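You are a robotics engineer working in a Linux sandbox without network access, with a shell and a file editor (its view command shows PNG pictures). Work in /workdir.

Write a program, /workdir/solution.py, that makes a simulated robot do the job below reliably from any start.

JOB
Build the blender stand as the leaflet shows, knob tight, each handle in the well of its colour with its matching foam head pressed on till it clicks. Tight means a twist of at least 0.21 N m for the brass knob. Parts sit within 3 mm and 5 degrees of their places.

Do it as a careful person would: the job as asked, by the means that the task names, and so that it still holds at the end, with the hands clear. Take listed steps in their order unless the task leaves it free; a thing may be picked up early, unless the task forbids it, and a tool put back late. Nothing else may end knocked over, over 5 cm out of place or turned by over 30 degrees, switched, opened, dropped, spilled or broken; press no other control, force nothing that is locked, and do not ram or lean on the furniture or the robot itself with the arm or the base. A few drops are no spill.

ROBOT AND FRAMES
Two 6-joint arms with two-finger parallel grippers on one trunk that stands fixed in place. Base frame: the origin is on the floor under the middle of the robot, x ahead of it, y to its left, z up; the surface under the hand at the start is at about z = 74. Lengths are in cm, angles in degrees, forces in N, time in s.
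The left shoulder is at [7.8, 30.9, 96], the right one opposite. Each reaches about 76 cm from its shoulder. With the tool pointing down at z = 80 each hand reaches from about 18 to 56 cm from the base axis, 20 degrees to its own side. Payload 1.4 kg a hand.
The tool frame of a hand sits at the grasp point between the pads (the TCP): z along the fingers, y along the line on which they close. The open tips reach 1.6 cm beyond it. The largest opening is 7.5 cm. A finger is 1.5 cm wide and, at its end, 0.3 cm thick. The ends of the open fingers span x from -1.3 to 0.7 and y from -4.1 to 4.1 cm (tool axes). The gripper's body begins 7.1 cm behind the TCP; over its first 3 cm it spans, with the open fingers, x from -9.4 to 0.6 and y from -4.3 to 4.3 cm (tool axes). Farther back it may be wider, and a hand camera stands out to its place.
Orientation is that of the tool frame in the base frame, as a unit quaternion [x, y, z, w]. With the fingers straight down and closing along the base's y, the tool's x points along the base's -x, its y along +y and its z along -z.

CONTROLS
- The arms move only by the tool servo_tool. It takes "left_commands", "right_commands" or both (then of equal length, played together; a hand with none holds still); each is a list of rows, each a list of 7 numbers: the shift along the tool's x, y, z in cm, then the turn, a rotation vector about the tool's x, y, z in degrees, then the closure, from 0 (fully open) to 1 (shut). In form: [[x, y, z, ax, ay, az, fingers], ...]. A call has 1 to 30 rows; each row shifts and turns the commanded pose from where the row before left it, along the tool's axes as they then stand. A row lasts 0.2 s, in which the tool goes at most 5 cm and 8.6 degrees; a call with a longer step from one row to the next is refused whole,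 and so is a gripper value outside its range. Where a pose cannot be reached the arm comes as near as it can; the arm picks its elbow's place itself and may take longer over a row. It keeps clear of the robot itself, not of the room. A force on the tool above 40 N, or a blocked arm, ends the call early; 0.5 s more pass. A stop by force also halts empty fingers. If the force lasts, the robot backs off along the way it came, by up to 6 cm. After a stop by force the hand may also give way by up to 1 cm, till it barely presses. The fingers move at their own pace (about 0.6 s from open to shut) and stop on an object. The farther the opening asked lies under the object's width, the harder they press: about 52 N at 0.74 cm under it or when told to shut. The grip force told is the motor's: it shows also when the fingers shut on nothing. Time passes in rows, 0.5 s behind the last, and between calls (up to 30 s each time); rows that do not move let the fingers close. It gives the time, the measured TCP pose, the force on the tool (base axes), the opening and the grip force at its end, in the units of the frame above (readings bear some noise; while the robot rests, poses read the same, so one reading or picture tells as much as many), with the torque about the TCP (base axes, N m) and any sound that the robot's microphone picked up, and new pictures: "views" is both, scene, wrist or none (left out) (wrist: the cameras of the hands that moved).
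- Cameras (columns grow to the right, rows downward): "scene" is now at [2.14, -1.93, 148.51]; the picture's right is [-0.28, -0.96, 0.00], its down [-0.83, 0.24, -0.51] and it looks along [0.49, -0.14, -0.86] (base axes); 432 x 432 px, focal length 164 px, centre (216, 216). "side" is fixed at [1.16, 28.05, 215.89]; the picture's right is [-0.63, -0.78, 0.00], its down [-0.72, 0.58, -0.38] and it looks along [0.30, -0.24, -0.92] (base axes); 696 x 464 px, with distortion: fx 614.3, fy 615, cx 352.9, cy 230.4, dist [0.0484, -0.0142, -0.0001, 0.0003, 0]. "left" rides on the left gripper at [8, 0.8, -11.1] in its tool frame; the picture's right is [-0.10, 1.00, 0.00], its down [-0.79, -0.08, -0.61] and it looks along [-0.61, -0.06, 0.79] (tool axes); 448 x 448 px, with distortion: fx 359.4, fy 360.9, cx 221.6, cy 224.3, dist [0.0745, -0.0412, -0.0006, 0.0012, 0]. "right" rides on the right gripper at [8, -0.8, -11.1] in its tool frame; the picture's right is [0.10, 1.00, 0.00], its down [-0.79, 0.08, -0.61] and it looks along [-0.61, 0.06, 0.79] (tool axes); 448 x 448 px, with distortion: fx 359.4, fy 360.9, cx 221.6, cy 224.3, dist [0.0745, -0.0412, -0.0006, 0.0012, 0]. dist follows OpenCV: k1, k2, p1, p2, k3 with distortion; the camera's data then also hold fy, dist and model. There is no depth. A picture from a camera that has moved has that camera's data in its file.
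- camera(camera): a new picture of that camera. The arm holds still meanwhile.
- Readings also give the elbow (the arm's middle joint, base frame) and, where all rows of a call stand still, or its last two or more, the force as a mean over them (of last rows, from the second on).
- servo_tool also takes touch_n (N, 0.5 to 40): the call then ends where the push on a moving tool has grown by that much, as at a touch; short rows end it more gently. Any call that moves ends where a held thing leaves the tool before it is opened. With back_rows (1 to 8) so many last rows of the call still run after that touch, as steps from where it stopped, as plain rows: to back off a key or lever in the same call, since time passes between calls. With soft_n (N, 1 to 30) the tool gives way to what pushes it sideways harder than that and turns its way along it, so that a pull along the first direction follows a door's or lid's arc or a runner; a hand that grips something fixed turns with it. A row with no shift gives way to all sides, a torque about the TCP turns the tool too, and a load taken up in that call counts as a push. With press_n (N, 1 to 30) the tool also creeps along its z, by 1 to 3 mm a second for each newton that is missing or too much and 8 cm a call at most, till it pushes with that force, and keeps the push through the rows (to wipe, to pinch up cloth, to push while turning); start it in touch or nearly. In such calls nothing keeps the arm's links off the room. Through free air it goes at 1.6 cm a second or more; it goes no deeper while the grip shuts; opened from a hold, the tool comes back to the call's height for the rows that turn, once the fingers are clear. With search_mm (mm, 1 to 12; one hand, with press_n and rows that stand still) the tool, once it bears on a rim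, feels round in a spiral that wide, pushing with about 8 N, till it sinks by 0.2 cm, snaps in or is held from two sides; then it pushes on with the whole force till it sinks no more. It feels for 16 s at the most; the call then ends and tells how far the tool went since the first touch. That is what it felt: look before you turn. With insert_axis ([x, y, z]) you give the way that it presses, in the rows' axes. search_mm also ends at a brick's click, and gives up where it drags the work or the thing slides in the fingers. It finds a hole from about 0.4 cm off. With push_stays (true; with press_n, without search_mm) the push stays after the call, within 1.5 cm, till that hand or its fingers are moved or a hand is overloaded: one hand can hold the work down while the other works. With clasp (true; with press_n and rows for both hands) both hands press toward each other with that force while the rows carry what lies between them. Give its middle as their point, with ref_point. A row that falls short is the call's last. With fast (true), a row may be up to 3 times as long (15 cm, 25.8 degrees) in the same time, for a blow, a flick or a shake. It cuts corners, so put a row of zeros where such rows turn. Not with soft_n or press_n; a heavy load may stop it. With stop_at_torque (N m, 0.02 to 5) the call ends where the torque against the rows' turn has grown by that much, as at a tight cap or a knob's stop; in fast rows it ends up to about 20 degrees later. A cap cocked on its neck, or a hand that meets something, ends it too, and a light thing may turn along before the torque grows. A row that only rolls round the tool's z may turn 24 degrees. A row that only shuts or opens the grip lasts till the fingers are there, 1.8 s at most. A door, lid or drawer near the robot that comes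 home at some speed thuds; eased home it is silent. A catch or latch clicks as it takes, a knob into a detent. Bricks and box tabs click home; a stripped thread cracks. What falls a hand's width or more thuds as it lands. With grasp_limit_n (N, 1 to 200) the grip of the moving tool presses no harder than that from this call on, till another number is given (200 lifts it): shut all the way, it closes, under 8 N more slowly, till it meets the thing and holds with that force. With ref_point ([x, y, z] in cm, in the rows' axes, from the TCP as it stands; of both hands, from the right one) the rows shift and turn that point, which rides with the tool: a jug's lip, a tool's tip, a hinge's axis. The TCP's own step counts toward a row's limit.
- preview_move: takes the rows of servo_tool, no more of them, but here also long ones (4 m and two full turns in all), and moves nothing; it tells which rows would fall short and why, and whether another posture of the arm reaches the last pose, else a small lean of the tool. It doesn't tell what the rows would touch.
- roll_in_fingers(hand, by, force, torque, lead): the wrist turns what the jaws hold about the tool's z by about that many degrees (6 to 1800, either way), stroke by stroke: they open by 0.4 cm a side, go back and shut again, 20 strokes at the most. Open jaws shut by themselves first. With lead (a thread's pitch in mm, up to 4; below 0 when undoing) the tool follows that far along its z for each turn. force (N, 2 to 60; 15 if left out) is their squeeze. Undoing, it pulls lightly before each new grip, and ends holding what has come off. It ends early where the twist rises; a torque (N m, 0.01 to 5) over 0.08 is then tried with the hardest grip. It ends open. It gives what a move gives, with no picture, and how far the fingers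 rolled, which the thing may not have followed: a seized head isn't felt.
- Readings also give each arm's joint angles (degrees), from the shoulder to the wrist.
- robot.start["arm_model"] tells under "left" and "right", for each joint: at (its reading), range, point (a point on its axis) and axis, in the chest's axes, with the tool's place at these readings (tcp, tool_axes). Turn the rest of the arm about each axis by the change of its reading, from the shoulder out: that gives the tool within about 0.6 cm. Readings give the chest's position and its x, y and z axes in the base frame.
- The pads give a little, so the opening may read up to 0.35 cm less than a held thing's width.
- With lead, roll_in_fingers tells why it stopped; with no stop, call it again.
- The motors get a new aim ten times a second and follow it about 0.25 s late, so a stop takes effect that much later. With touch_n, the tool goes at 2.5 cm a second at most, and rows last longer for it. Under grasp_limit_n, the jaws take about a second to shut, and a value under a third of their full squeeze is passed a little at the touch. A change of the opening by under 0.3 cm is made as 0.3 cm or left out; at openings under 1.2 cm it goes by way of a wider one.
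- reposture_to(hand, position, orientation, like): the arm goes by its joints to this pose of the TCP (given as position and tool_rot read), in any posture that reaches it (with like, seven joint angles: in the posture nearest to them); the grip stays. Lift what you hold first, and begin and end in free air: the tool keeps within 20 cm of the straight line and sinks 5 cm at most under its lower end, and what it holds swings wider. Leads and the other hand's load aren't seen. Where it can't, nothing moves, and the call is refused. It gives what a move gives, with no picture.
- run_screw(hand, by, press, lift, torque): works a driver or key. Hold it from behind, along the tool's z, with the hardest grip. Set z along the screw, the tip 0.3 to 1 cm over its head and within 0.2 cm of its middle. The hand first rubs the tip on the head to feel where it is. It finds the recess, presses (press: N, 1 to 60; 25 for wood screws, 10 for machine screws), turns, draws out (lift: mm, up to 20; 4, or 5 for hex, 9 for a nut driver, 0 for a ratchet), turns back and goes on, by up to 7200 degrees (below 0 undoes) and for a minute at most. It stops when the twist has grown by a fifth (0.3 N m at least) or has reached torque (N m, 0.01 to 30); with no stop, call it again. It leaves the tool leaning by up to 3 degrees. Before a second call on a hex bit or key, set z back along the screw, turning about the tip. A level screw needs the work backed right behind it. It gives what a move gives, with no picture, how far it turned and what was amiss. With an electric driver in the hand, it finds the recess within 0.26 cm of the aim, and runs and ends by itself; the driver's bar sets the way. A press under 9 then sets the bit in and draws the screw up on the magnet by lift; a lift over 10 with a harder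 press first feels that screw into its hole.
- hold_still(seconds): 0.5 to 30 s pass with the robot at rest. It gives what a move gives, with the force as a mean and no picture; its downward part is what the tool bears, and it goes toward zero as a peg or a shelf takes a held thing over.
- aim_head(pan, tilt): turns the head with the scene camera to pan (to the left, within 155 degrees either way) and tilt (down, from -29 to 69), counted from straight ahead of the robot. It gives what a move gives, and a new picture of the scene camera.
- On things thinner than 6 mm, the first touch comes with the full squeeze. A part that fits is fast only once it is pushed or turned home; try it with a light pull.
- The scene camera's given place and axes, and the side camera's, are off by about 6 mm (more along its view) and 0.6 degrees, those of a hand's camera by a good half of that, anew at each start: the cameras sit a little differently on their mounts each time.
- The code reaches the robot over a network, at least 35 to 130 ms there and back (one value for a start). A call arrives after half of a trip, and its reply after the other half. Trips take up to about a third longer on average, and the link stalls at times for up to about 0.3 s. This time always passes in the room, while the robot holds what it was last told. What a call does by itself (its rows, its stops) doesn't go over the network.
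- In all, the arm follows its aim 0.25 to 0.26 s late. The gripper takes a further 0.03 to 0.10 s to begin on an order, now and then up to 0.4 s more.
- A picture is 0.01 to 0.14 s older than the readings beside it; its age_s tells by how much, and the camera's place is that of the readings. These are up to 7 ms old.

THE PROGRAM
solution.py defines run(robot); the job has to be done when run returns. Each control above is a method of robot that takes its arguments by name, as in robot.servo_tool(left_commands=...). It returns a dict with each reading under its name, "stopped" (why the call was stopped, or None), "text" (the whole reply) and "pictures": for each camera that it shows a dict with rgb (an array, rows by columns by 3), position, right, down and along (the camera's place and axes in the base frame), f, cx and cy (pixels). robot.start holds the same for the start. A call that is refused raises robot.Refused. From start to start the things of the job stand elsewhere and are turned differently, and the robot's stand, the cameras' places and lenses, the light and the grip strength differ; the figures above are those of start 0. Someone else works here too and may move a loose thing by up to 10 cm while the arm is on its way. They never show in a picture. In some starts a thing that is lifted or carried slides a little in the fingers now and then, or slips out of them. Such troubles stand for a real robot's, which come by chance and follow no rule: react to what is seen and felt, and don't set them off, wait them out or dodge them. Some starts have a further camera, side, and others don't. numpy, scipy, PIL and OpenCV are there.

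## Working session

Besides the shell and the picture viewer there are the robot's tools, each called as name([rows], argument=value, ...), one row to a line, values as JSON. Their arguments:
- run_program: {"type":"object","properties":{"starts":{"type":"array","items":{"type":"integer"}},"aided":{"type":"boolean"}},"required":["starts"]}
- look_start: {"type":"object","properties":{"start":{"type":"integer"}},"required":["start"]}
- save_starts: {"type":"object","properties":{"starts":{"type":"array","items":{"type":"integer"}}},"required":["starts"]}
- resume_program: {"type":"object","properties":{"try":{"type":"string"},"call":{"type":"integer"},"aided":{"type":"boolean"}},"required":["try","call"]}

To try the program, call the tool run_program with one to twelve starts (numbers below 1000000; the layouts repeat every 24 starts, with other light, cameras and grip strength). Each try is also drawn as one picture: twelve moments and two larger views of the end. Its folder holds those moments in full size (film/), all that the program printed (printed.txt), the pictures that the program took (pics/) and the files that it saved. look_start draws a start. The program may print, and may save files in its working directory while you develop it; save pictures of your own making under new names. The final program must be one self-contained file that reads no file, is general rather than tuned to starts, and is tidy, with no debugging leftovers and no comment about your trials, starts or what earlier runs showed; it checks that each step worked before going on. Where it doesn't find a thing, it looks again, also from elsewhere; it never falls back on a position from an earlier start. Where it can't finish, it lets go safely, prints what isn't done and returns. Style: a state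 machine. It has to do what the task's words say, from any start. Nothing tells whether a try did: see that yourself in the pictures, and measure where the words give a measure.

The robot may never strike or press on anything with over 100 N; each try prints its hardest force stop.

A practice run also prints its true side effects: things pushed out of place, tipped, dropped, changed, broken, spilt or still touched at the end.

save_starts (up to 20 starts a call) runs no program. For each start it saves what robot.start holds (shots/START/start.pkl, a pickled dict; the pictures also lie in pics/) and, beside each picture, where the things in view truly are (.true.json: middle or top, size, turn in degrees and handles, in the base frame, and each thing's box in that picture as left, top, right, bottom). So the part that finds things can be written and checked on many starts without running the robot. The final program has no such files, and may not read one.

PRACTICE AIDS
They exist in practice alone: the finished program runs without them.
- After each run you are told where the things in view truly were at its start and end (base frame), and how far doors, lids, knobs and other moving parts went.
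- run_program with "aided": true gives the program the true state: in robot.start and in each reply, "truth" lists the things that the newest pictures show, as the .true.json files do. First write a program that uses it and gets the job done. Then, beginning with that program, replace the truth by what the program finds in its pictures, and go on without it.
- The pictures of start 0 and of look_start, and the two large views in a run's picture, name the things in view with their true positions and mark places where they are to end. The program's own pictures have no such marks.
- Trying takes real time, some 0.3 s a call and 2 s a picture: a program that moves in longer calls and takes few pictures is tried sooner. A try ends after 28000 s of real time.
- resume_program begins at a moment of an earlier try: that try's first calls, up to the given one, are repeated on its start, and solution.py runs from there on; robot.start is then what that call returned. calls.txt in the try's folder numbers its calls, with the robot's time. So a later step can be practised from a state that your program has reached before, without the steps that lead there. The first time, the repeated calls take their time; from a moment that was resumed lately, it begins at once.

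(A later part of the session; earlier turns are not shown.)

```bash
cd /workdir && cat src/a_geom.py src/b_view.py src/c_fit.py
```

```text
"""Builds the blender stand: spacer, disc, sleeve and knob on the post, then the handles, then their foam heads.

Lengths are in cm and angles in degrees. Poses are 4 x 4 matrices in the robot's base frame.
"""
import copy
import itertools
import math
from collections import Counter, namedtuple

import cv2
import numpy as np
from scipy.optimize import least_squares, minimize
from scipy.spatial import ConvexHull
from scipy.spatial.distance import cdist
from scipy.spatial.transform import Rotation

# ---------------------------------------------------------------------------------------------- geometry

X, Y, Z = np.eye(3)


def unit(v):
    v = np.asarray(v, float)
    return v / np.maximum(np.linalg.norm(v, axis=-1, keepdims=True), 1e-12)


def turn(vector):
    """Rotation matrices for rotation vectors in degrees."""
    v = np.radians(np.asarray(vector, float))
    angle = np.linalg.norm(v, axis=-1)[..., None, None]
    x, y, z = np.moveaxis(unit(v), -1, 0)
    k = np.stack([0 * x, -z, y, z, 0 * x, -x, -y, x, 0 * x], -1).reshape(v.shape[:-1] + (3, 3))
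    return np.eye(3) + np.sin(angle) * k + (1 - np.cos(angle)) * (k @ k)


def about(axis, angle):
    return turn(np.asarray(angle, float)[..., None] * axis)


def turn_of(matrix):
    return np.degrees(Rotation.from_matrix(matrix).as_rotvec())


def angle_between(a, b):
    return math.degrees(math.atan2(np.linalg.norm(np.cross(a, b)), np.dot(a, b)))


def swing(a, b):
    """The smallest rotation that takes direction a to direction b."""
    axis = np.cross(a, b)
    if np.linalg.norm(axis) < 1e-9:
        axis = np.cross(a, X if abs(unit(a)[0]) < 0.9 else Y)
    return about(unit(axis), angle_between(a, b))


def pose(position=(0, 0, 0), rotation=np.eye(3)):
    position, rotation = np.asarray(position, float), np.asarray(rotation, float)
    out = np.zeros(np.broadcast_shapes(position.shape[:-1], rotation.shape[:-2]) + (4, 4))
    out[..., :3, :3], out[..., :3, 3], out[..., 3, 3] = rotation, position, 1
    return out


def inverse(t):
    rotation = np.swapaxes(t[..., :3, :3], -1, -2)
    return pose(-(rotation @ t[..., :3, 3:])[..., 0], rotation)


def apply(t, points):
    return np.asarray(points, float) @ np.swapaxes(t[..., :3, :3], -1, -2) + (
        t[..., None, :3, 3] if t.ndim > 2 else t[:3, 3])


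def shifted(t, shift):
    out = np.array(t)
    out[..., :3, 3] += shift
    return out


def nudged(t, step):
    """The pose after a shift and a turn along its own axes."""
    return t @ pose(step[:3], turn(step[3:6]))


def step_to(a, b):
    d = inverse(a) @ b
    return np.r_[d[:3, 3], turn_of(d[:3, :3])]


def heading(v):
    return math.degrees(math.atan2(v[1], v[0]))


def slope_of(place):
    return angle_between(place[:3, 2], Z)


def wrap(angle, period=360.0):
    return (angle + period / 2) % period - period / 2


def from_edge(aside, above):
    """The distance from a block, given the distances from its side and from its top; negative within it."""
    return np.hypot(np.maximum(aside, 0), np.maximum(above, 0)) + np.minimum(np.maximum(aside, above), 0)


def nearest_rotation(matrix):
    u, _, v = np.linalg.svd(matrix)
    return u @ v


DOWN = np.diag([-1.0, 1.0, -1.0])


def attitude(yaw, tilt):
    """Tool orientation: facing toward yaw, the fingers tilted forward from straight down."""
    return about(Z, yaw) @ about(Y, -np.asarray(tilt, float)) @ DOWN


# ---------------------------------------------------------------------------------------------- kinematics

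HANDS = ("left", "right")
SIDE = {"left": 1.0, "right": -1.0}
SHOULDER_OFFSET, UPPER_ARM, FOREARM, WRIST_DROP = 2.0, 26.4, np.array([24.5, 6.0]), 7.4
WRIST_IN_TOOL = np.array([-4.4, 0.0, -16.63])


class Kinematics:
    """One arm. Its six angles are counted alike for both arms: yaw, three pitches, side bend and roll."""

    def __init__(self, hand, model):
        self.root = np.array([6.0, 30.0 * SIDE[hand], 96.0])
        self.sign = np.array([-SIDE[hand], 1, 1, 1, -SIDE[hand], -SIDE[hand]])
        self.limits = np.sort([self.from_reading(end) for end in np.transpose(model["range"])], axis=0)

    def from_reading(self, angles):
        return (np.array(angles, float)[[0, 1, 3, 4, 5, 6]] - [0, 0, 0, 0, 90, 0]) * self.sign

    def chain(self, q):
        """The tool's pose, and a point and the axis of each joint."""
        q = np.asarray(q, float)
        r1 = about(Z, q[..., 0])
        r2 = r1 @ about(Y, q[..., 1])
        r3 = r2 @ about(Y, q[..., 2] - 90)
        r4 = r3 @ about(Y, q[..., 3] - 90)
        r5 = r4 @ about(X, -q[..., 4])
        r6 = r5 @ about(Z, -q[..., 5]) @ DOWN
        shoulder = self.root + r1 @ (SHOULDER_OFFSET * X)
        elbow = shoulder + r2 @ (UPPER_ARM * Z)
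        bend = elbow + r3 @ (FOREARM[0] * X + FOREARM[1] * Z)
        wrist = bend - r4 @ (WRIST_DROP * Z)
        points = np.stack([self.root + 0 * shoulder, shoulder, elbow, bend, wrist, wrist], -2)
        axes = np.stack([r1 @ Z, r1 @ Y, r1 @ Y, r1 @ Y, -r4 @ X, -r5 @ Z], -2)
        return pose(wrist - r6 @ WRIST_IN_TOOL, r6), points, axes

    def forward(self, q):
        return self.chain(q)[0]

    def slopes(self, q, tip=(0, 0, 0)):
        """The tool's pose, and how a point of it shifts and how it turns for a degree of each joint."""
        tool, points, axes = self.chain(q)
        return tool, np.c_[np.radians(np.cross(axes, apply(tool, tip) - points)), axes].T

    def sharpened(self, q, position, rotation):
        """Joint angles from their rounded readings and the rounded pose of the tool."""
        tool, slopes = self.slopes(q)
        weights = np.repeat([10.0, 0.8], 3)
        misses = np.r_[position - tool[:3, 3], turn_of(rotation @ tool[:3, :3].T)] * weights
        return q + np.linalg.lstsq(np.r_[slopes * weights[:, None], np.eye(6)], np.r_[misses, np.zeros(6)], None)[0]

    def solve(self, tool):
        """Joint angles for tool poses, and their margin: degrees from the joints' ends, or the like from full reach."""
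        wrist = tool[..., :3, 3] + tool[..., :3, :3] @ WRIST_IN_TOOL - self.root
        yaw = np.degrees(np.arctan2(wrist[..., 1], wrist[..., 0]))
        m = about(Z, -yaw) @ tool[..., :3, :3] @ DOWN
        pitch = np.arctan2(m[..., 0, 2], m[..., 2, 2])
        side = np.degrees(np.arcsin(np.clip(m[..., 1, 2], -1, 1)))
        roll = -np.degrees(np.arctan2(m[..., 1, 0], m[..., 1, 1]))
        out = np.hypot(wrist[..., 0], wrist[..., 1]) + WRIST_DROP * np.sin(pitch) - SHOULDER_OFFSET
        up = wrist[..., 2] + WRIST_DROP * np.cos(pitch)
        forearm = np.linalg.norm(FOREARM)
        cosine = (out ** 2 + up ** 2 - UPPER_ARM ** 2 - forearm ** 2) / (2 * UPPER_ARM * forearm)
        fold = np.arccos(np.clip(cosine, -1, 1))
        lift = np.degrees(np.arctan2(out, up) - np.arctan2(forearm * np.sin(fold), UPPER_ARM + forearm * np.cos(fold)))
        elbow = np.degrees(fold + math.atan2(FOREARM[1], FOREARM[0]))
        q = np.stack([yaw, lift, elbow, np.degrees(pitch) + 180 - lift - elbow, side, roll], -1)
        reserve = UPPER_ARM + forearm - np.hypot(out, up)
        return q, np.minimum(np.minimum(q - self.limits[0], self.limits[1] - q).min(-1), 4 * (reserve - 0.45))

    def nearest(self, tools, tip):
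        """The same, with the tool leaning outward about a tip by as little as brings it within reach."""
        tips = apply(tools, [tip])[:, 0]
        rotations = about(unit(np.cross(tips - self.root, Z)), np.arange(0, 15, 0.5)[:, None]) @ tools[:, :3, :3]
        angles, margins = self.solve(pose(tips - rotations @ tip, rotations))
        best = np.minimum(margins, -0.5).argmax(0), np.arange(len(tools))
        return angles[best], margins[best]


# ---------------------------------------------------------------------------------------------- pictures

COLOURS = ("teal", "blue", "purple", "pink", "red", "orange", "yellow", "green")  # the wells, counter-clockwise
MATERIALS = {  # hue, its spread, least and most saturation
    "teal": (181, 22, 0.35, 2), "blue": (224, 18, 0.35, 2), "purple": (271, 22, 0.3, 2), "pink": (333, 17, 0.2, 2),
    "red": (361, 11, 0.35, 2), "orange": (23, 10, 0.55, 2), "yellow": (49, 10, 0.5, 2), "green": (118, 26, 0.3, 2),
    "wood": (34, 11, 0.16, 0.56), "brass": (40, 8, 0.47, 2)}


def ramp(value, low, high):
    return np.clip((value - low) / (high - low), 0, 1)


class View:
    """A picture with its camera. The pose has the picture's right, its down and the line of sight as axes."""

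    def __init__(self, picture, gain=(1, 1, 1)):
        self.rgb = np.asarray(picture["rgb"], np.float32) * np.asarray(gain, np.float32)
        self.size = np.array(self.rgb.shape[1::-1])
        axes = np.array([picture["right"], picture["down"], picture["along"]], float).T
        self.pose = pose(picture["position"], nearest_rotation(axes))
        self.focal = np.array([picture["f"], picture.get("fy", picture["f"])], float)
        self.centre = np.array([picture["cx"], picture["cy"]], float)
        self.dist = np.array(picture.get("dist", np.zeros(5)), float)
        hsv = cv2.cvtColor(cv2.GaussianBlur(self.rgb, (0, 0), 0.7), cv2.COLOR_RGB2HSV)
        self.hue, self.saturation, self.value = np.moveaxis(hsv, -1, 0)
        self.masks, self.hands, self.free = {}, [], np.ones(self.rgb.shape[:2], np.float32)

    @property
    def eye(self):
        return self.pose[:3, 3]

    def project(self, points):
        p = (np.asarray(points, float) - self.eye) @ self.pose[:3, :3]
        x, y = np.moveaxis(np.clip(p[..., :2] / np.maximum(p[..., 2:], 0.1), -1.6, 1.6), -1, 0)
        k1, k2, p1, p2, k3 = self.dist
        r = np.minimum(x * x + y * y, 1.5)
        radial = 1 + r * (k1 + r * (k2 + r * k3))
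        bent = np.stack([x * radial + 2 * p1 * x * y + p2 * (r + 2 * x * x),
                         y * radial + p1 * (r + 2 * y * y) + 2 * p2 * x * y], -1)
        return bent * self.focal + self.centre

    def rays(self, pixels):
        flat = ((np.asarray(pixels, float) - self.centre) / self.focal).reshape(-1, 1, 2)
        straight = cv2.undistortPoints(flat, np.eye(3), self.dist).reshape(-1, 2)
        return unit(np.c_[straight, np.ones(len(straight))] @ self.pose[:3, :3].T)

    def on_level(self, pixels, height):
        rays = self.rays(pixels)
        return self.eye + rays * ((height - self.eye[2]) / np.minimum(rays[:, 2], -1e-3))[:, None]

    def shows(self, pixels, border=3):
        return ((pixels >= border) & (pixels <= self.size - 1 - border)).all(-1)

    def mask(self, kind):
        """How much each pixel looks like a material, from 0 to 1."""
        if kind not in self.masks:
            self.masks[kind] = self.likeness(kind).astype(np.float32)
        return self.masks[kind]

    def likeness(self, kind):
        hue, saturation, value = self.hue, self.saturation, self.value
        if kind == "bright":
            return self.rgb.mean(2) / 255
        if kind in ("white", "trim"):
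            return np.maximum(ramp(saturation, 0.3, 0.18), ramp(value, 60, 40))
        if kind == "drawing":
            return cv2.GaussianBlur(ramp(saturation * value, 12, 40), (0, 0), 1.5)
        middle, width, least, most = MATERIALS[kind]
        vivid = np.maximum(ramp(saturation * value, 7, 17), ramp(saturation, 0.6, 0.8) * ramp(value, 4, 9))
        return (ramp(abs(wrap(hue - middle)), width + 3, width - 3) * ramp(saturation, least - 0.06, least + 0.06)
                * ramp(saturation, most + 0.06, most - 0.06) * vivid)

    def cover(self, shapes, border=4):
        """Notes which pixels are hidden by shapes in front of the camera."""
        free = np.ones_like(self.free)
        for shape, place in shapes:
            for piece, _, pixels in shape.outlines(self, place):
                if (apply(place, piece.middle) - self.eye) @ self.pose[:3, 2] > 2:
                    cv2.fillConvexPoly(free, np.rint(pixels).astype(np.int32), 0)
        self.free = self.free * cv2.erode(free, np.ones((2 * border + 1,) * 2, np.uint8))

    def without(self, shapes):
        """The same picture with some more shapes left out."""
        view = copy.copy(self)
        view.cover(shapes, 2)
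        return view


def sample(image, pixels, smooth=cv2.INTER_LINEAR):
    pixels = np.asarray(pixels, np.float32)
    grid = pixels.reshape(-1, pixels.shape[-2], 2)
    out = cv2.remap(image, grid[..., 0], grid[..., 1], smooth, borderMode=cv2.BORDER_CONSTANT)
    return out.reshape(pixels.shape[:-1] + image.shape[2:])


def level_grid(low, high, height, step):
    x, y = np.meshgrid(np.arange(low[0], high[0], step), np.arange(low[1], high[1], step), indexing="ij")
    return np.stack([x, y, 0 * x + height], -1)


TABLE_TOP, MAT_TOP, PLATE_TOP, DISC_TOP = 74.0, 74.8, 76.6, 80.6


def spot_plate(view, low, high):
    """Rough pose of the base plate within a rectangle, from the ring of its colours, and how well they match."""
    step, reach = 0.4, 20
    grid = level_grid(np.subtract(low, reach * step), np.add(high, reach * step), PLATE_TOP, step)
    pixels = view.project(grid)
    fields = [cv2.GaussianBlur(sample(view.mask(colour), pixels), (0, 0), 1.5) for colour in COLOURS]
    rows, columns = np.array(grid.shape[:2]) - 2 * reach
    best = (0.0, None)
    for yaw in np.arange(0, 360, 4.0):
        score = 0
        for k, field in enumerate(fields):
            i, j = np.rint(about(Z, yaw + 45 * k)[:2, 0] * 7.8 / step).astype(int) + reach
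            score = score + field[i:i + rows, j:j + columns]
        i, j = np.unravel_index(score.argmax(), score.shape)
        if score[i, j] > best[0]:
            best = (float(score[i, j]), pose(grid[i + reach, j + reach], about(Z, yaw)))
    return best[1], best[0]


# ---------------------------------------------------------------------------------------------- shapes and fitting

Curve = namedtuple("Curve", "points outward facing kind contrast")
Fit = namedtuple("Fit", "pose share count spread")


class Piece:
    """A convex solid of one material."""

    def __init__(self, corners, kind=None):
        self.corners, self.kind = np.asarray(corners, float), kind
        self.planes = np.unique(ConvexHull(self.corners).equations.round(4), axis=0)
        self.middle = self.corners.mean(0)
        self.radius = np.linalg.norm(self.corners - self.middle, axis=1).max()

    def distance(self, points):
        """About how far points lie outside it; never more than they do."""
        return (points @ self.planes[:, :3].T + self.planes[:, 3]).max(-1)

    def crossed(self, eye, points, grow=0.0):
        """Whether the lines from the eye to the points pass through it."""
        out = np.zeros(len(points), bool)
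        near = np.linalg.norm(np.cross(unit(points - eye), self.middle - eye), axis=1) < self.radius + 2 * abs(grow)
        if near.any():
            start = self.planes[:, :3] @ eye + self.planes[:, 3] - grow
            slope = (points[near] - eye) @ self.planes[:, :3].T
            share = -start / np.where(abs(slope) < 1e-9, 1e-9, slope)
            out[near] = np.where(slope < 0, share, 0).max(1) < np.minimum(np.where(slope >= 0, share, 1).min(1), 1)
        return out


def ring(radius, height, count=32, centre=(0, 0)):
    angles = np.arange(count) * 2 * np.pi / count
    return np.c_[centre[0] + radius * np.cos(angles), centre[1] + radius * np.sin(angles), np.full(count, height)]


def lathed(profile, kind=None, count=32):
    return Piece(np.vstack([ring(radius, height, count) for radius, height in profile]), kind)


def block(low, high, kind=None):
    return Piece([[x, y, z] for x in (low[0], high[0]) for y in (low[1], high[1]) for z in (low[2], high[2])], kind)


def circle(radius, height, kind, count, centre=(0, 0), hole=False, contrast=0.9, facing=1):
    outward = ring(-1.0 if hole else 1.0, 0.0, count)
    return Curve(ring(radius, height, count, centre), outward, facing * Z, kind, contrast)


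class Shape:
    """A thing in its own frame, z up from its foot: convex pieces, and edges that lie on its flat faces."""

    def __init__(self, pieces=(), curves=(), sheen=0.0):
        self.pieces, self.curves, self.sheen = list(pieces), list(curves), sheen

    def __add__(self, other):
        return Shape(self.pieces + other.pieces, self.curves + other.curves)

    def placed(self, place):
        rotation = place[:3, :3]
        return Shape([Piece(apply(place, piece.corners), piece.kind) for piece in self.pieces],
                     [curve._replace(points=apply(place, curve.points), outward=curve.outward @ rotation.T,
                                     facing=rotation @ curve.facing) for curve in self.curves])

    def hides(self, place, eye, points, grow):
        back = inverse(place)
        eye, points = apply(back, eye), apply(back, points)
        return np.any([piece.crossed(eye, points, grow) for piece in self.pieces] + [np.zeros(len(points), bool)], 0)

    def outlines(self, view, place):
        """For each piece its outline in a picture: the corners on it and their pixels."""
        for piece in self.pieces:
            pixels = view.project(apply(place, piece.corners))
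            order = cv2.convexHull(pixels.astype(np.float32), returnPoints=False)[:, 0]
            yield piece, piece.corners[order], pixels[order]

    def marks(self, view, place, hiders=(), gap=4.0):
        """Points on the edges that a picture should show: place, outward direction, material and contrast."""
        eye = apply(inverse(place), view.eye)
        groups = []
        for piece, corners, pixels in self.outlines(view, place):
            sides = np.roll(pixels, -1, 0) - pixels
            ends = np.cumsum(np.linalg.norm(sides, axis=1))
            if piece.kind is None or ends[-1] < 4 * gap:
                continue
            spots = np.linspace(0, ends[-1], min(int(ends[-1] / gap), 120), endpoint=False) + 0.01
            i = np.searchsorted(ends, spots)
            share = 1 - (ends[i] - spots) / np.linalg.norm(sides[i], axis=1)
            along = (np.roll(corners, -1, 0) - corners)[i]
            points = corners[i] + along * share[:, None]
            outward = unit(np.cross(along, points - eye))
            outward *= np.sign(((points - piece.middle) * outward).sum(1))[:, None]
            beyond = eye + (points + 0.06 * outward - eye) * 2
            keep = np.ones(len(points), bool)
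            for other in self.pieces:
                if other is not piece:
                    keep &= ~other.crossed(eye, beyond if other.kind == piece.kind else points, -0.01)
            groups.append((points[keep], outward[keep], piece.kind, 0.0 if piece.kind in ("white", "trim") else 0.9))
        for curve in self.curves:
            sight = unit(eye - curve.points)
            keep = (sight @ curve.facing > 0.15) & ~self.hides(pose(), eye, curve.points + 0.03 * curve.facing, 0)
            outward = unit(np.cross(np.cross(curve.facing, curve.outward), sight))
            outward *= np.sign((outward * curve.outward).sum(1))[:, None]
            groups.append((curve.points[keep], outward[keep], curve.kind, curve.contrast))
        for points, outward, kind, contrast in groups:
            world = apply(place, points)
            keep = view.shows(view.project(world))
            for shape, where in hiders:
                keep[keep] = ~shape.hides(where, view.eye, world[keep], 0.12)
            if keep.any():
                yield points[keep], outward[keep], kind, contrast


def find_edges(view, pixels, normals, kind, contrast, span, sheen=0.0):
    """Along each normal, the offset of the likeliest edge of a material, and whether there is one.

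    A glossy flank mirrors what is round it, so its own colour may begin as many pixels within as sheen says.
    """
    steps = np.arange(-span - 2.5, span + 2.6, 0.5)
    line = pixels[:, None] + normals[:, None] * steps[:, None]
    colour = sample(view.rgb, line, cv2.INTER_CUBIC)
    likeness = sample(view.mask(kind), line)
    change = np.linalg.norm(colour[:, 4:] + colour[:, 3:-1] - colour[:, 1:-3] - colour[:, :-4], axis=2) / 2
    before, strength, after = change[:, 1:-3], change[:, 2:-2], change[:, 3:-1]
    inside, outside, offsets = likeness[:, :-8], likeness[:, 8:], steps[4:-4]
    for share in (0.25, 0.5, 0.75, 1.0) if sheen else ():
        deeper = sample(view.mask(kind), line[:, :-8] - normals[:, None] * share * sheen)
        inside = np.maximum(inside, deeper * (1 - 0.3 * share))
    match = ramp(inside - outside, 0, 0.1) if kind == "bright" else inside * (1 - contrast * outside)
    match = np.maximum(match, 0.3 * (sheen > 0))
    score = (np.sqrt(np.minimum(strength, 60)) * match * (strength >= before) * (strength >= after)
             * np.exp(-0.5 * (offsets / span) ** 2))
    at = np.arange(len(pixels)), score.argmax(1)
    bend = np.minimum(before[at] - 2 * strength[at] + after[at], -1e-6)
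    offset = offsets[at[1]] + np.clip(0.25 * (before[at] - after[at]) / bend, -0.3, 0.3)
    return offset, (score[at] > 0) & (match[at] > 0.25) & (strength[at] > 7)


def fit(sights, shape, start, pivot, sigma, spans=(7, 4, 2.5, 2), slack=0.05):
    """Moves a shape from its start pose till its edges lie on those in the pictures.

    Each sight is a view with the things that may hide the shape in it; each picture may be off by slack pixels.
    The shape shifts and turns along the pivot's axes, and sigma says how far it is expected to. The result tells
    what share of its edges was found, and the covariance of the step. White trim counts only in narrow searches.
    """
    sigma, local = np.r_[sigma, np.repeat(np.ones(len(sights)) * slack, 2)], inverse(pivot) @ start
    x = np.zeros(len(sigma))
    for span in spans:
        place, found, expected = nudged(pivot, x) @ local, [], 0
        for k, (view, hiders) in enumerate(sights):
            groups = [(np.zeros((0, 3)), np.zeros((0, 2)), np.zeros((0, 2)))]
            for points, outward, kind, contrast in shape.marks(view, place, hiders):
                if kind == "trim" and span > 3:
                    continue
                pixels = view.project(apply(place, points))
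                normals = unit(view.project(apply(place, points + 0.01 * outward)) - pixels)
                pixels = pixels + x[6 + 2 * k:8 + 2 * k]
                sheen = shape.sheen * view.focal[0] / np.linalg.norm(place[:3, 3] - view.eye)
                offset, ok = find_edges(view, pixels, normals, kind, contrast, span, sheen)
                expected += len(points)
                groups.append((points[ok], normals[ok], (pixels + normals * offset[:, None])[ok]))
            found.append((view, *map(np.vstack, zip(*groups))))
        if sum(len(points) for _, points, _, _ in found) < 6:
            return Fit(start, 0.0, 0, np.diag(sigma[:6] ** 2))

        def misses(x):
            moved = nudged(pivot, x) @ local
            return np.concatenate([((view.project(apply(moved, points)) + shift - edges) * normals).sum(1)
                                   for (view, points, normals, edges), shift in zip(found, x[6:].reshape(-1, 2))])

        for scale in (0.6, 0.4, 0.25, 0.2):
            error = misses(x)
            slope = np.array([(misses(x + 1e-3 * e) - error) / 1e-3 for e in np.eye(len(x))]).T
            weight = 1.5 / (1 + (error / (scale * span + 0.1)) ** 2)
            info = slope.T @ (slope * weight[:, None]) + np.diag(sigma ** -2)
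            x = x - np.linalg.solve(info, slope.T @ (weight * error) + x / sigma ** 2)
        error = misses(x)
    count = int((abs(error) < 1.1).sum())
    return Fit(nudged(pivot, x) @ local, count / expected, count, np.linalg.inv(info)[:6, :6])


def refit(sights, shape, start, pivot, sigma, slack=0.05):
    """The better of a narrow and a wide search."""
    fits = [fit(sights, shape, start, pivot, sigma, spans, slack) for spans in ((6, 3, 2), (15, 9, 5, 3, 2))]
    return max(fits, key=lambda found: found.count)
```

```bash
cd /workdir && cat src/d_hand.py src/e_parts.py src/f_bench.py
```

```text
# ---------------------------------------------------------------------------------------------- the hand

OPEN = 7.5
PAD = 1.1 * Z  # the point between the pads by which parts are held
PAD_TO_RAIL = 6.7
FINGER_SECTIONS = ((1.6, -0.55, 0.3), (-1.05, -2.9, 1.0), (-3.2, -4.9, 1.9), (-4.7, -9.8, 3.0), (-6.0, -9.8, 3.0))
FINGERS = {side: Shape([Piece([(x, side * y, z) for z, heel, thick in sections for x in (heel, 0.65) for y in (0, thick)])
                        for sections in (FINGER_SECTIONS[:3], FINGER_SECTIONS[2:])]) for side in (1, -1)}
RAIL = Shape([block((-9.4, -4.5, -8.0), (0.65, 4.5, -5.6))])
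BACK_OF_HAND = Shape([block((-7.4, -3, -20), (-1.4, 3, -8)), block((-1.4, -1, -11.6), (7, 1, -10.6)),
                      block((6.4, -2, -12.7), (9.6, 2, -9.5))])
FINGER_BALLS = np.array([(x, y, z, r) for z, y, r, xs in (
    (1.4, 0.2, 0.25, (-0.4, 0.45)), (0.3, 0.35, 0.38, (-1.4, -0.5, 0.3)), (-1.0, 0.55, 0.55, (-2.4, -1.2, 0.1)),
    (-2.6, 0.95, 0.9, (-3.7, -2.0, -0.3)), (-4.8, 1.5, 1.35, (-8.6, -6.6, -4.6, -2.6, -0.6))) for x in xs])
HAND_BALLS = np.array([(x, y, -7.0, 1.3) for x in (-8.4, -5.8, -3.2, -0.6) for y in (-3.3, -1.1, 1.1, 3.3)]
                      + [(-4.4, 0, z, 3.1) for z in (-11, -14.5, -18)] + [(x, 0, -11.1, 0.8) for x in (0.5, 2.5, 4.5)]
                      + [(8, y, -11.1, 1.7) for y in (-0.8, 0.8)])


def hand_shapes(tool, gap, whole=True):
    """The shapes of a hand with their poses; its own camera sees only the front part."""
    fingers = [(shape, tool @ pose(side * gap / 2 * Y)) for side, shape in FINGERS.items()]
    return fingers + [(RAIL, tool)] + [(BACK_OF_HAND, tool)] * whole


def hand_balls(gap):
    """Balls (x, y, z, radius) that fill the hand, in its tool frame."""
    finger = FINGER_BALLS + [0, gap / 2, 0, 0]
    return np.vstack([finger, finger * [1, -1, 1, 1], HAND_BALLS])


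# ---------------------------------------------------------------------------------------------- the parts

STEPS = ("spacer", "disc", "sleeve", "knob", "handle", "head")
WELL_RING, WELL_DEPTH, POST_TOP, STUD_TOP, COLLAR_TOP, PIN_TOP = 6.2, 0.45, 9.85, 10.95, 7.8, 8.45


def well(colour):
    return about(Z, 45 * COLOURS.index(colour)) @ X * WELL_RING


def petal(colour):
    """The edge of a well's coloured field, where it is clear of the plate's rim."""
    edge = math.degrees(math.asin(0.3 / 1.74))
    inner, outer = np.linspace(90 + edge, 270 - edge, 8), np.array([-90 - edge, -78, -56, 56, 78, 90 + edge])
    outward = about(Z, np.r_[inner, outer, 90 + edge, -90 - edge]) @ X
    points = (np.r_[[WELL_RING] * 8, [7.94] * 6, 7.07, 7.07][:, None] * X
              + np.r_[[1.2] * 8, [1.5] * 6, 1.35, 1.35][:, None] * outward)
    spin = about(Z, heading(well(colour)))
    return Curve(points @ spin.T, outward @ spin.T, Z, colour, 0.9)


def bore(height, facing):
    """The mouth of a square bore."""
    outward = np.repeat(ring(-1.0, 0.0, 4), 6, 0)
    along = np.tile(np.linspace(-0.38, 0.38, 6), 4)[:, None] * np.cross(Z, outward)
    return Curve(height * Z - 0.52 * outward + along, outward, facing * Z, "bright", 0.9)


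def handle_shape(colour):
    return Shape([lathed([(0.55, 0), (0.68, 0.15), (0.68, 5.5)], colour),
                  lathed([(0.68, 5.5), (1.26, 6.3), (1.26, 7.68), (1.16, COLLAR_TOP)], colour),
                  lathed([(0.36, COLLAR_TOP), (0.36, PIN_TOP - 0.33), (0.27, PIN_TOP - 0.12), (0.08, PIN_TOP)], "trim", 12)],
                 sheen=0.35)


def head_shape(colour):
    dome = [(1.4, 0.5), (1.4, 0.95), (1.31, 1.35), (1.1, 1.73), (0.78, 2.04), (0.38, 2.24), (0.01, 2.3)]
    return Shape([lathed(dome, colour, 24), lathed([(1.44, 0), (1.44, 0.55)], "trim")],
                 [circle(1.43, 0.55, colour, 48), circle(1.38, 0, colour, 32, facing=-1),
                  circle(0.42, 0, "bright", 16, hole=True, facing=-1)])


PLATE = Shape([lathed([(9.5, -1.8), (9.5, 0)])],
              [petal(c) for c in COLOURS] + [circle(0.75, 0, c, 10, well(c), hole=True) for c in COLOURS]
              + [circle(9.5, 0, "bright", 80)])
FIELDS = {c: Shape([Piece(np.vstack([petal(c).points, petal(c).points - 0.1 * Z, unit(well(c)) * 9.5]))]) for c in COLOURS}
POST = Shape([Piece([(x * half, y * half, z) for half, z in ((0.5, 0), (0.5, POST_TOP - 0.35), (0.35, POST_TOP))
                     for x in (-1, 1) for y in (-1, 1)], "white"),
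              lathed([(0.25, POST_TOP), (0.25, STUD_TOP)], "white", 12)])
SPACER = Shape([lathed([(1.4, 0), (1.4, 3.4)], "wood")], [bore(3.4, 1), bore(0, -1)])
SLEEVE = Shape([lathed([(1.1, 0), (1.1, 4.0)], "white")], [bore(4.0, 1), bore(0, -1)])
KNOB = Shape([lathed([(1.48, 0.4), (1.48, 1.55), (1.2, 2.0)], "brass"), lathed([(1.0, 0), (1.0, 0.4)])],
             [circle(1.2, 2.0, "brass", 48, contrast=0)])
DISC = Shape([lathed([(7.5, 0), (7.5, 0.6)], "wood", 72), lathed([(1.6, 0.6), (1.6, 2.4)], "wood")],
             [bore(2.4, 1)] + [circle(0.75, 0.6, "bright", 14, well(c), hole=True) for c in COLOURS])


def petals_seen(view, plate):
    """The camera's pose mended so that the coloured fields near the plate's rough pose fall on the plate."""
    spots, pixels = [], []
    for colour in COLOURS:
        spot = apply(plate, unit(well(colour)) * 7.65)
        guess = view.project(spot)
        size = np.linalg.norm(view.project(spot + view.pose[:3, 0]) - guess)
        _, _, stats, middles = cv2.connectedComponentsWithStats((view.mask(colour) > 0.5).astype(np.uint8))
        misses = np.linalg.norm(middles[1:] - guess, axis=1) + 1e3 * (stats[1:, 4] < size ** 2)
        if len(misses) and misses.min() < 2 * size:
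            spots.append(unit(well(colour)) * 7.65)
            pixels.append(middles[1 + misses.argmin()])
    if len(spots) < 4:
        return plate

    def misses(step):
        return np.r_[(view.project(apply(nudged(plate, step), spots)) - pixels).ravel() / 2, step / [2, 2, 2, 4, 4, 6]]

    return nudged(plate, least_squares(misses, np.zeros(6), loss="cauchy").x)


class Part:
    """A loose part, round about its z axis.

    Its profile runs from the middle of its foot to that of its top: radius, height, and whether the stretch up to
    there is of its material. It is taken at the height grip, and may be set down by lean from upright. Its seat is
    given in the plate's frame; from entry above that it may touch its mates, the things it goes onto.
    """

    def __init__(self, name, material, shape, profile, grip, lean, seat, entry, mates, square=False):
        self.name, self.material, self.shape, self.profile = name, material, shape, np.array(profile, float)
        self.grip, self.lean, self.seat, self.entry, self.mates, self.square = grip, lean, seat, entry, mates, square
        self.kind = name.split()[-1]
        self.step = STEPS.index(self.kind)
        self.radius, self.height = self.profile[:, :2].max(0)
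        self.width = 2 * self.radius_at(grip)
        self.pose, self.last_seen, self.keyed = None, None, not square
        self.seated = self.fast = False  # seen in its seat; screwed or snapped on, so that it must not be lifted
        stations = []
        for low, high in zip(self.profile, self.profile[1:]):
            side = (high - low)[:2]
            count = math.ceil(np.linalg.norm(side) / max(1.3, self.radius / 2))
            for share in (np.arange(count) + 0.5) / count:
                r, z = low[:2] + side * share
                stations.append((r, z, *unit([side[1], -side[0]]), r * np.linalg.norm(side) / count, high[2]))
        self.stations = np.array(stations)

    @property
    def middle(self):
        return apply(self.pose, self.height / 2 * Z)

    @property
    def outline(self):
        """Its shape without what depends on its spin."""
        return Shape(self.shape.pieces) if self.square else self.shape

    @property
    def known_shape(self):
        return self.shape if self.keyed else self.outline

    @property
    def reversible(self):
        return self.name in ("spacer", "sleeve")

    def lose(self):
        """It is no longer where it was."""
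        if self.pose is not None:
            self.pose, self.last_seen = None, self.middle

    def fills(self, gap):
        """Whether fingers that are shut to a gap may be holding it."""
        return self.width - (1.5 if self.kind == "head" else 0.8) < gap < self.width + 0.4

    def radius_at(self, height):
        return np.interp(height, self.profile[1:-1, 1], self.profile[1:-1, 0])

    def depth(self, axes):
        """How far its lowest point lies under the middle of its foot when its axis points that way."""
        rise = np.asarray(axes)[..., 2:]
        return (self.profile[:, 0] * np.sqrt(np.maximum(1 - rise ** 2, 0)) - self.profile[:, 1] * rise).max(-1)

    def stances(self):
        """Its pose, and the same end for end if that makes no odds."""
        return [self.pose] + [self.pose @ pose(self.height * Z, about(X, 180))] * self.reversible

    def drop(self, dip):
        """How far above its seat the post's tip stops a hand whose fingers dip so much (their z in the base frame)."""
        above = STUD_TOP + 0.5 - self.seat[2] - self.grip - (PAD_TO_RAIL / np.maximum(-dip, 0.1))
        return np.maximum(above, 0) * self.square

    def balls(self, place):
        """Balls (x, y, z, radius) that cover it."""
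        if self.name == "disc":
            balls = np.insert(np.vstack([ring(6.5, 0.3, 24), ring(4, 0.3, 12), [[0, 0, 1]]]), 3, 1.2, axis=1)
        else:
            heights = np.linspace(0.7, self.height - 0.7, math.ceil(self.height))
            balls = np.c_[heights[:, None] * Z, self.radius_at(heights)]
        return np.c_[apply(place, balls[:, :3]), balls[:, 3]]


def tube(radius, height):
    return [(0, 0, 0), (0.58, 0, 0), (radius, 0, 1), (radius, height, 1), (0.58, height, 1), (0, height, 0)]


def all_parts():
    """The loose parts, in the leaflet's order."""
    disc = [(0, 0, 1), (7.5, 0, 1), (7.5, 0.6, 1), (1.6, 0.601, 1), (1.6, 2.4, 1), (0, 2.4, 1)]
    knob = [(0, 0, 1), (1.48, 0, 1), (1.48, 1.95, 1), (0, 1.95, 1)]
    handle = [(0, 0, 1), (0.68, 0, 1), (0.68, 5.5, 1), (1.25, 6.3, 1), (1.25, 7.8, 1), (0.4, 7.8, 1), (0, PIN_TOP, 0)]
    head = [(0, 0, 0), (0.45, 0, 0), (1.44, 0, 1), (1.42, 0.55, 0), (1.38, 1.1, 1), (1.1, 1.73, 1), (0.55, 2.18, 1), (0, 2.3, 1)]
    parts = [Part("spacer", "wood", SPACER, tube(1.4, 3.4), 2.3, 15, 0 * Z, STUD_TOP, ("post",), True),
             Part("disc", "wood", DISC, disc, 1.85, 0, 3.4 * Z, STUD_TOP - 3.4, ("post",), True),
             Part("sleeve", "white", SLEEVE, tube(1.1, 4.0), 2.6, 10, 5.8 * Z, STUD_TOP - 5.8, ("post",), True),
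             Part("knob", "brass", KNOB, knob, 1.1, 25, 9.8 * Z, STUD_TOP - 9.8, ("post", "sleeve"))]
    parts += [Part(f"{c} handle", c, handle_shape(c), handle, 6.9, 0, well(c) - WELL_DEPTH * Z, 4 + WELL_DEPTH, ())
              for c in COLOURS]
    parts += [Part(f"{c} head", c, head_shape(c), head, 0.9, 25, well(c) + (COLLAR_TOP - WELL_DEPTH) * Z,
                   PIN_TOP - COLLAR_TOP, (f"{c} handle",)) for c in COLOURS]
    return {part.name: part for part in parts}


# ---------------------------------------------------------------------------------------------- the bench

MAP_LOW, MAP_HIGH, MAP_STEP = np.array([-30.0, -56.0]), np.array([30.0, 56.0]), 0.4
RACK_TOP, CLOTH_TOP, UNKNOWN_TOP = 77.0, 79.0, 86.0
BAR_FRONT, BAR_TOP = 16.5, 85.5  # the robot's own front bar
BAR = Shape([block((0, -45, TABLE_TOP), (BAR_FRONT, 45, BAR_TOP))])


def layers(views, points, kind):
    """A mask at some points as each picture has it, and whether that picture shows them."""
    pixels = [view.project(points) for view in views]
    return (np.array([sample(view.mask(kind), p) for view, p in zip(views, pixels)]),
            np.array([sample(view.free, p) > 0.99 for view, p in zip(views, pixels)]))


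def agreed(views, points, kind):
    values, shown = layers(views, points, kind)
    return (values * shown).sum(0) / (shown.sum(0) + 0.2)


class Bench:
    """What stands on the table. Its maps lie in the frame in which the plate was first seen."""

    def __init__(self, plate):
        self.frame, self.plate, self.parts = plate, plate, all_parts()
        self.mat = np.array([[-22.0, -34.0], [12.0, 34.0]])
        self.leaflet = plate @ pose([13, 0, TABLE_TOP - PLATE_TOP], about(Y, 28))
        self.clutter, self.racks = [(UNKNOWN_TOP, np.zeros(self.level(0).shape[:2]))], []

    def seat(self, part):
        return self.plate @ pose(part.seat)

    def move_stand(self, plate):
        """The plate has slid on the mat, with all that is on it."""
        for part in self.parts.values():
            if part.pose is not None and self.over_seat(part, part.pose):
                part.pose = plate @ inverse(self.plate) @ part.pose
        self.plate = plate

    def level(self, height):
        return apply(self.frame, level_grid(MAP_LOW, MAP_HIGH, height - self.frame[2, 3], MAP_STEP))

    def local(self, points):
        return apply(inverse(self.frame), points)

    def within_mat(self, points):
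        """How far inside the mat's edge points lie."""
        p = self.local(points)[..., :2]
        return np.minimum(p - self.mat[0], self.mat[1] - p).min(-1)

    def floor(self, points, reach=0.0):
        """The height of what is under some points, or within a reach of them: the stand, the mat or the table."""
        out = np.linalg.norm(np.asarray(points)[..., :2] - self.plate[:2, 3], axis=-1) - reach
        return np.select([(out < 7.5) & self.parts["disc"].seated, out < 9.5, self.within_mat(points) > -reach],
                         [DISC_TOP, PLATE_TOP, MAT_TOP], TABLE_TOP)

    def over_seat(self, part, place):
        """Whether a part at a pose stands in or on its seat, though maybe not all the way down."""
        miss = apply(inverse(self.seat(part)), apply(place, part.height / 2 * Z))
        return np.hypot(*miss[:2]) < 0.7 and slope_of(place) < 15 and miss[2] > 0

    def find_mat(self, views):
        light = ramp(agreed(views, self.level(MAT_TOP), "bright"), 0.3, 0.55)
        middle = np.rint(-MAP_LOW / MAP_STEP).astype(int)
        self.mat = np.zeros((2, 2))
        for axis, band in enumerate((light[:, middle[1] - 65:middle[1] + 65].T, light[middle[0] - 40:middle[0] + 25])):
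            rise = np.convolve(np.median(band, 0), [1, 1, 0, -1, -1], "same")[3:-3]
            places = MAP_LOW[axis] + MAP_STEP * (np.arange(len(rise)) + 3)
            self.mat[:, axis] = places[(rise * (places < -10.5)).argmin()], places[(rise * (places > 10.5)).argmax()]

    def find_leaflet(self, views):
        """The leaning sheet behind the mat is the plane on which the pictures agree about its drawings."""
        across, up = np.meshgrid(np.arange(-36, 36, 0.4), np.arange(1, 17, 0.4))
        sheet = np.stack([0 * up, across, up], -1)

        def place(x):
            return self.frame @ pose([x[0], 0, TABLE_TOP - self.frame[2, 3]], about(Z, x[2]) @ about(Y, x[1]))

        def discord(x):
            values, shown = layers(views, apply(place(x), sheet[:, 50:-50]), "drawing")
            mean = (values * shown).sum(0) / np.maximum(shown.sum(0), 1)
            return ((values - mean) ** 2 * shown).sum() / max((values ** 2 * shown).sum(), 1e-6)

        x = min(([self.mat[1, 0] + gap, 28, yaw] for gap in range(1, 12) for yaw in (-8, 0, 8)), key=discord)
        x = minimize(discord, x, method="Nelder-Mead",
                     options={"initial_simplex": x + np.r_[np.zeros((1, 3)), np.diag([0.6, 3, 3])], "xatol": 0.1}).x
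        drawn = (agreed(views, apply(place(x), sheet), "drawing") > 0.4).sum(0)
        spread = np.cumsum(drawn) / max(drawn.sum(), 1)
        ends = across[0, np.searchsorted(spread, [0.03, 0.97]).clip(0, len(spread) - 1)]
        self.leaflet = place(x) @ pose(ends.mean() * Y)

    def find_clutter(self, views):
        """The racks and the cloth: wide patches of wood or colour that belong to no part."""
        self.clutter, self.racks = [], []
        for top, level, kind, gaps, size in ((RACK_TOP, RACK_TOP - 0.3, "wood", 7, (3, 21)),
                                             (CLOTH_TOP, 76.5, "drawing", 3, (13, 13))):
            points = self.level(level)
            taken = (agreed(views, points, kind) > 0.6) & (np.linalg.norm(self.local(points)[..., :2], axis=-1) > 10.5)
            taken &= (self.within_mat(points) > 0) == (kind == "wood")
            taken &= (self.local(points)[..., 0] > self.mat[0, 0]) & (self.to_leaflet(points) > 1)
            for x, y, radius, _ in self.columns():
                taken &= np.hypot(points[..., 0] - x, points[..., 1] - y) > radius + 0.8
            taken = cv2.morphologyEx(taken.astype(np.uint8), cv2.MORPH_CLOSE, np.ones((gaps, gaps), np.uint8))
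            taken = cv2.morphologyEx(taken, cv2.MORPH_OPEN, np.ones(size, np.uint8))
            self.clutter.append((top, cv2.distanceTransform(1 - taken, cv2.DIST_L2, 5) * MAP_STEP - 0.4))
            for contour in cv2.findContours(taken, cv2.RETR_EXTERNAL, cv2.CHAIN_APPROX_SIMPLE)[0] if kind == "wood" else ():
                corners = cv2.boxPoints(cv2.minAreaRect(contour))[:, ::-1] * MAP_STEP + MAP_LOW
                solid = [(x, y, z - PLATE_TOP) for x, y in corners for z in (MAT_TOP, RACK_TOP)]
                self.racks.append((Shape([Piece(solid)]), self.frame))

    def oddness(self, view):
        """How much each pixel is colourless, and yet unlike the mat or the table that should be seen there."""
        pixels = np.indices(view.size[::-1] // 4)[::-1].reshape(2, -1).T * 4 + 1.5
        inward = self.within_mat(view.on_level(pixels, MAT_TOP)).reshape(view.size[::-1] // 4)
        inward = cv2.resize(inward, view.value.shape[::-1])
        value = cv2.morphologyEx(view.value, cv2.MORPH_CLOSE, np.ones((3, 3), np.uint8))
        odd = np.zeros_like(value)
        for region in (inward > 0.4, inward < -0.8):
            region = region & (view.free > 0)
            if region.any():
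                usual = cv2.medianBlur(np.where(region, value, np.median(value[region])).clip(1, 255).astype(np.uint8), 51)
                odd += region * ramp(abs(np.log((value + 50) / (usual + 50.0))), 0.05, 0.25)
        return odd * ramp(view.saturation * view.value, 35, 20)

    def to_leaflet(self, points):
        p = apply(inverse(self.leaflet), points)
        outside = np.stack([-p[..., 0], abs(p[..., 1]) - 22, p[..., 2] - 31], -1)
        return np.linalg.norm(np.maximum(outside, 0), axis=-1) + np.minimum(outside.max(-1), 0)

    def columns(self, skip=()):
        """Upright columns (x, y, radius, top) that cover the stand and the parts."""
        x, y, z = self.plate[:3, 3]
        out = [(x, y, 9.5, z)] + [(x, y, 0.7, z + 9.9), (x, y, 0.3, z + 11)] * ("post" not in skip)
        for part in self.parts.values():
            if part.pose is None or part.name in skip:
                continue
            slope = math.sqrt(max(1 - part.pose[2, 2] ** 2, 0))
            if part.name == "disc":
                rings = [(7.5, 0.6), (1.6, 2.4)]
            elif slope * part.height < 0.7:
                rings = [(part.radius, part.height if part.pose[2, 2] > 0 else 0)]
            else:
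                rings = [(part.radius_at(h), h) for h in np.linspace(0.4, part.height - 0.6, math.ceil(part.height))]
            for radius, height in rings:
                x, y, z = apply(part.pose, height * Z)
                out.append((x, y, radius, z + radius * slope))
        return np.array(out)

    def clearance(self, centres, radii, skip=(), floor=True):
        """For each set of balls the least room they have from everything on the table, seen from above."""
        room = self.to_leaflet(centres)
        if floor:
            room = np.minimum(room, centres[..., 2] + 0.5 - np.where(self.within_mat(centres) > -0.5, MAT_TOP, TABLE_TOP))
        cells = np.clip((self.local(centres)[..., :2] - MAP_LOW) / MAP_STEP + 0.5, 0, (MAP_HIGH - MAP_LOW) / MAP_STEP - 1)
        things = [(field[cells[..., 0].astype(int), cells[..., 1].astype(int)], top) for top, field in self.clutter]
        low, high = centres.reshape(-1, 3).min(0) - 7, centres.reshape(-1, 3).max(0) + 7
        things += [(np.hypot(centres[..., 0] - x, centres[..., 1] - y) - radius, top)
                   for x, y, radius, top in self.columns(skip)
                   if top > low[2] and low[0] - radius < x < high[0] + radius and low[1] - radius < y < high[1] + radius]
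        for aside, top in things:
            room = np.minimum(room, from_edge(aside, centres[..., 2] - top))
        return (room - radii).min(-1)

    def hiders(self, skip=()):
        return [(POST, self.plate)] * ("post" not in skip) + [(PLATE, self.plate), (BAR, pose())] + self.racks + [
            (part.shape, part.pose) for part in self.parts.values() if part.pose is not None and part.name not in skip]
```

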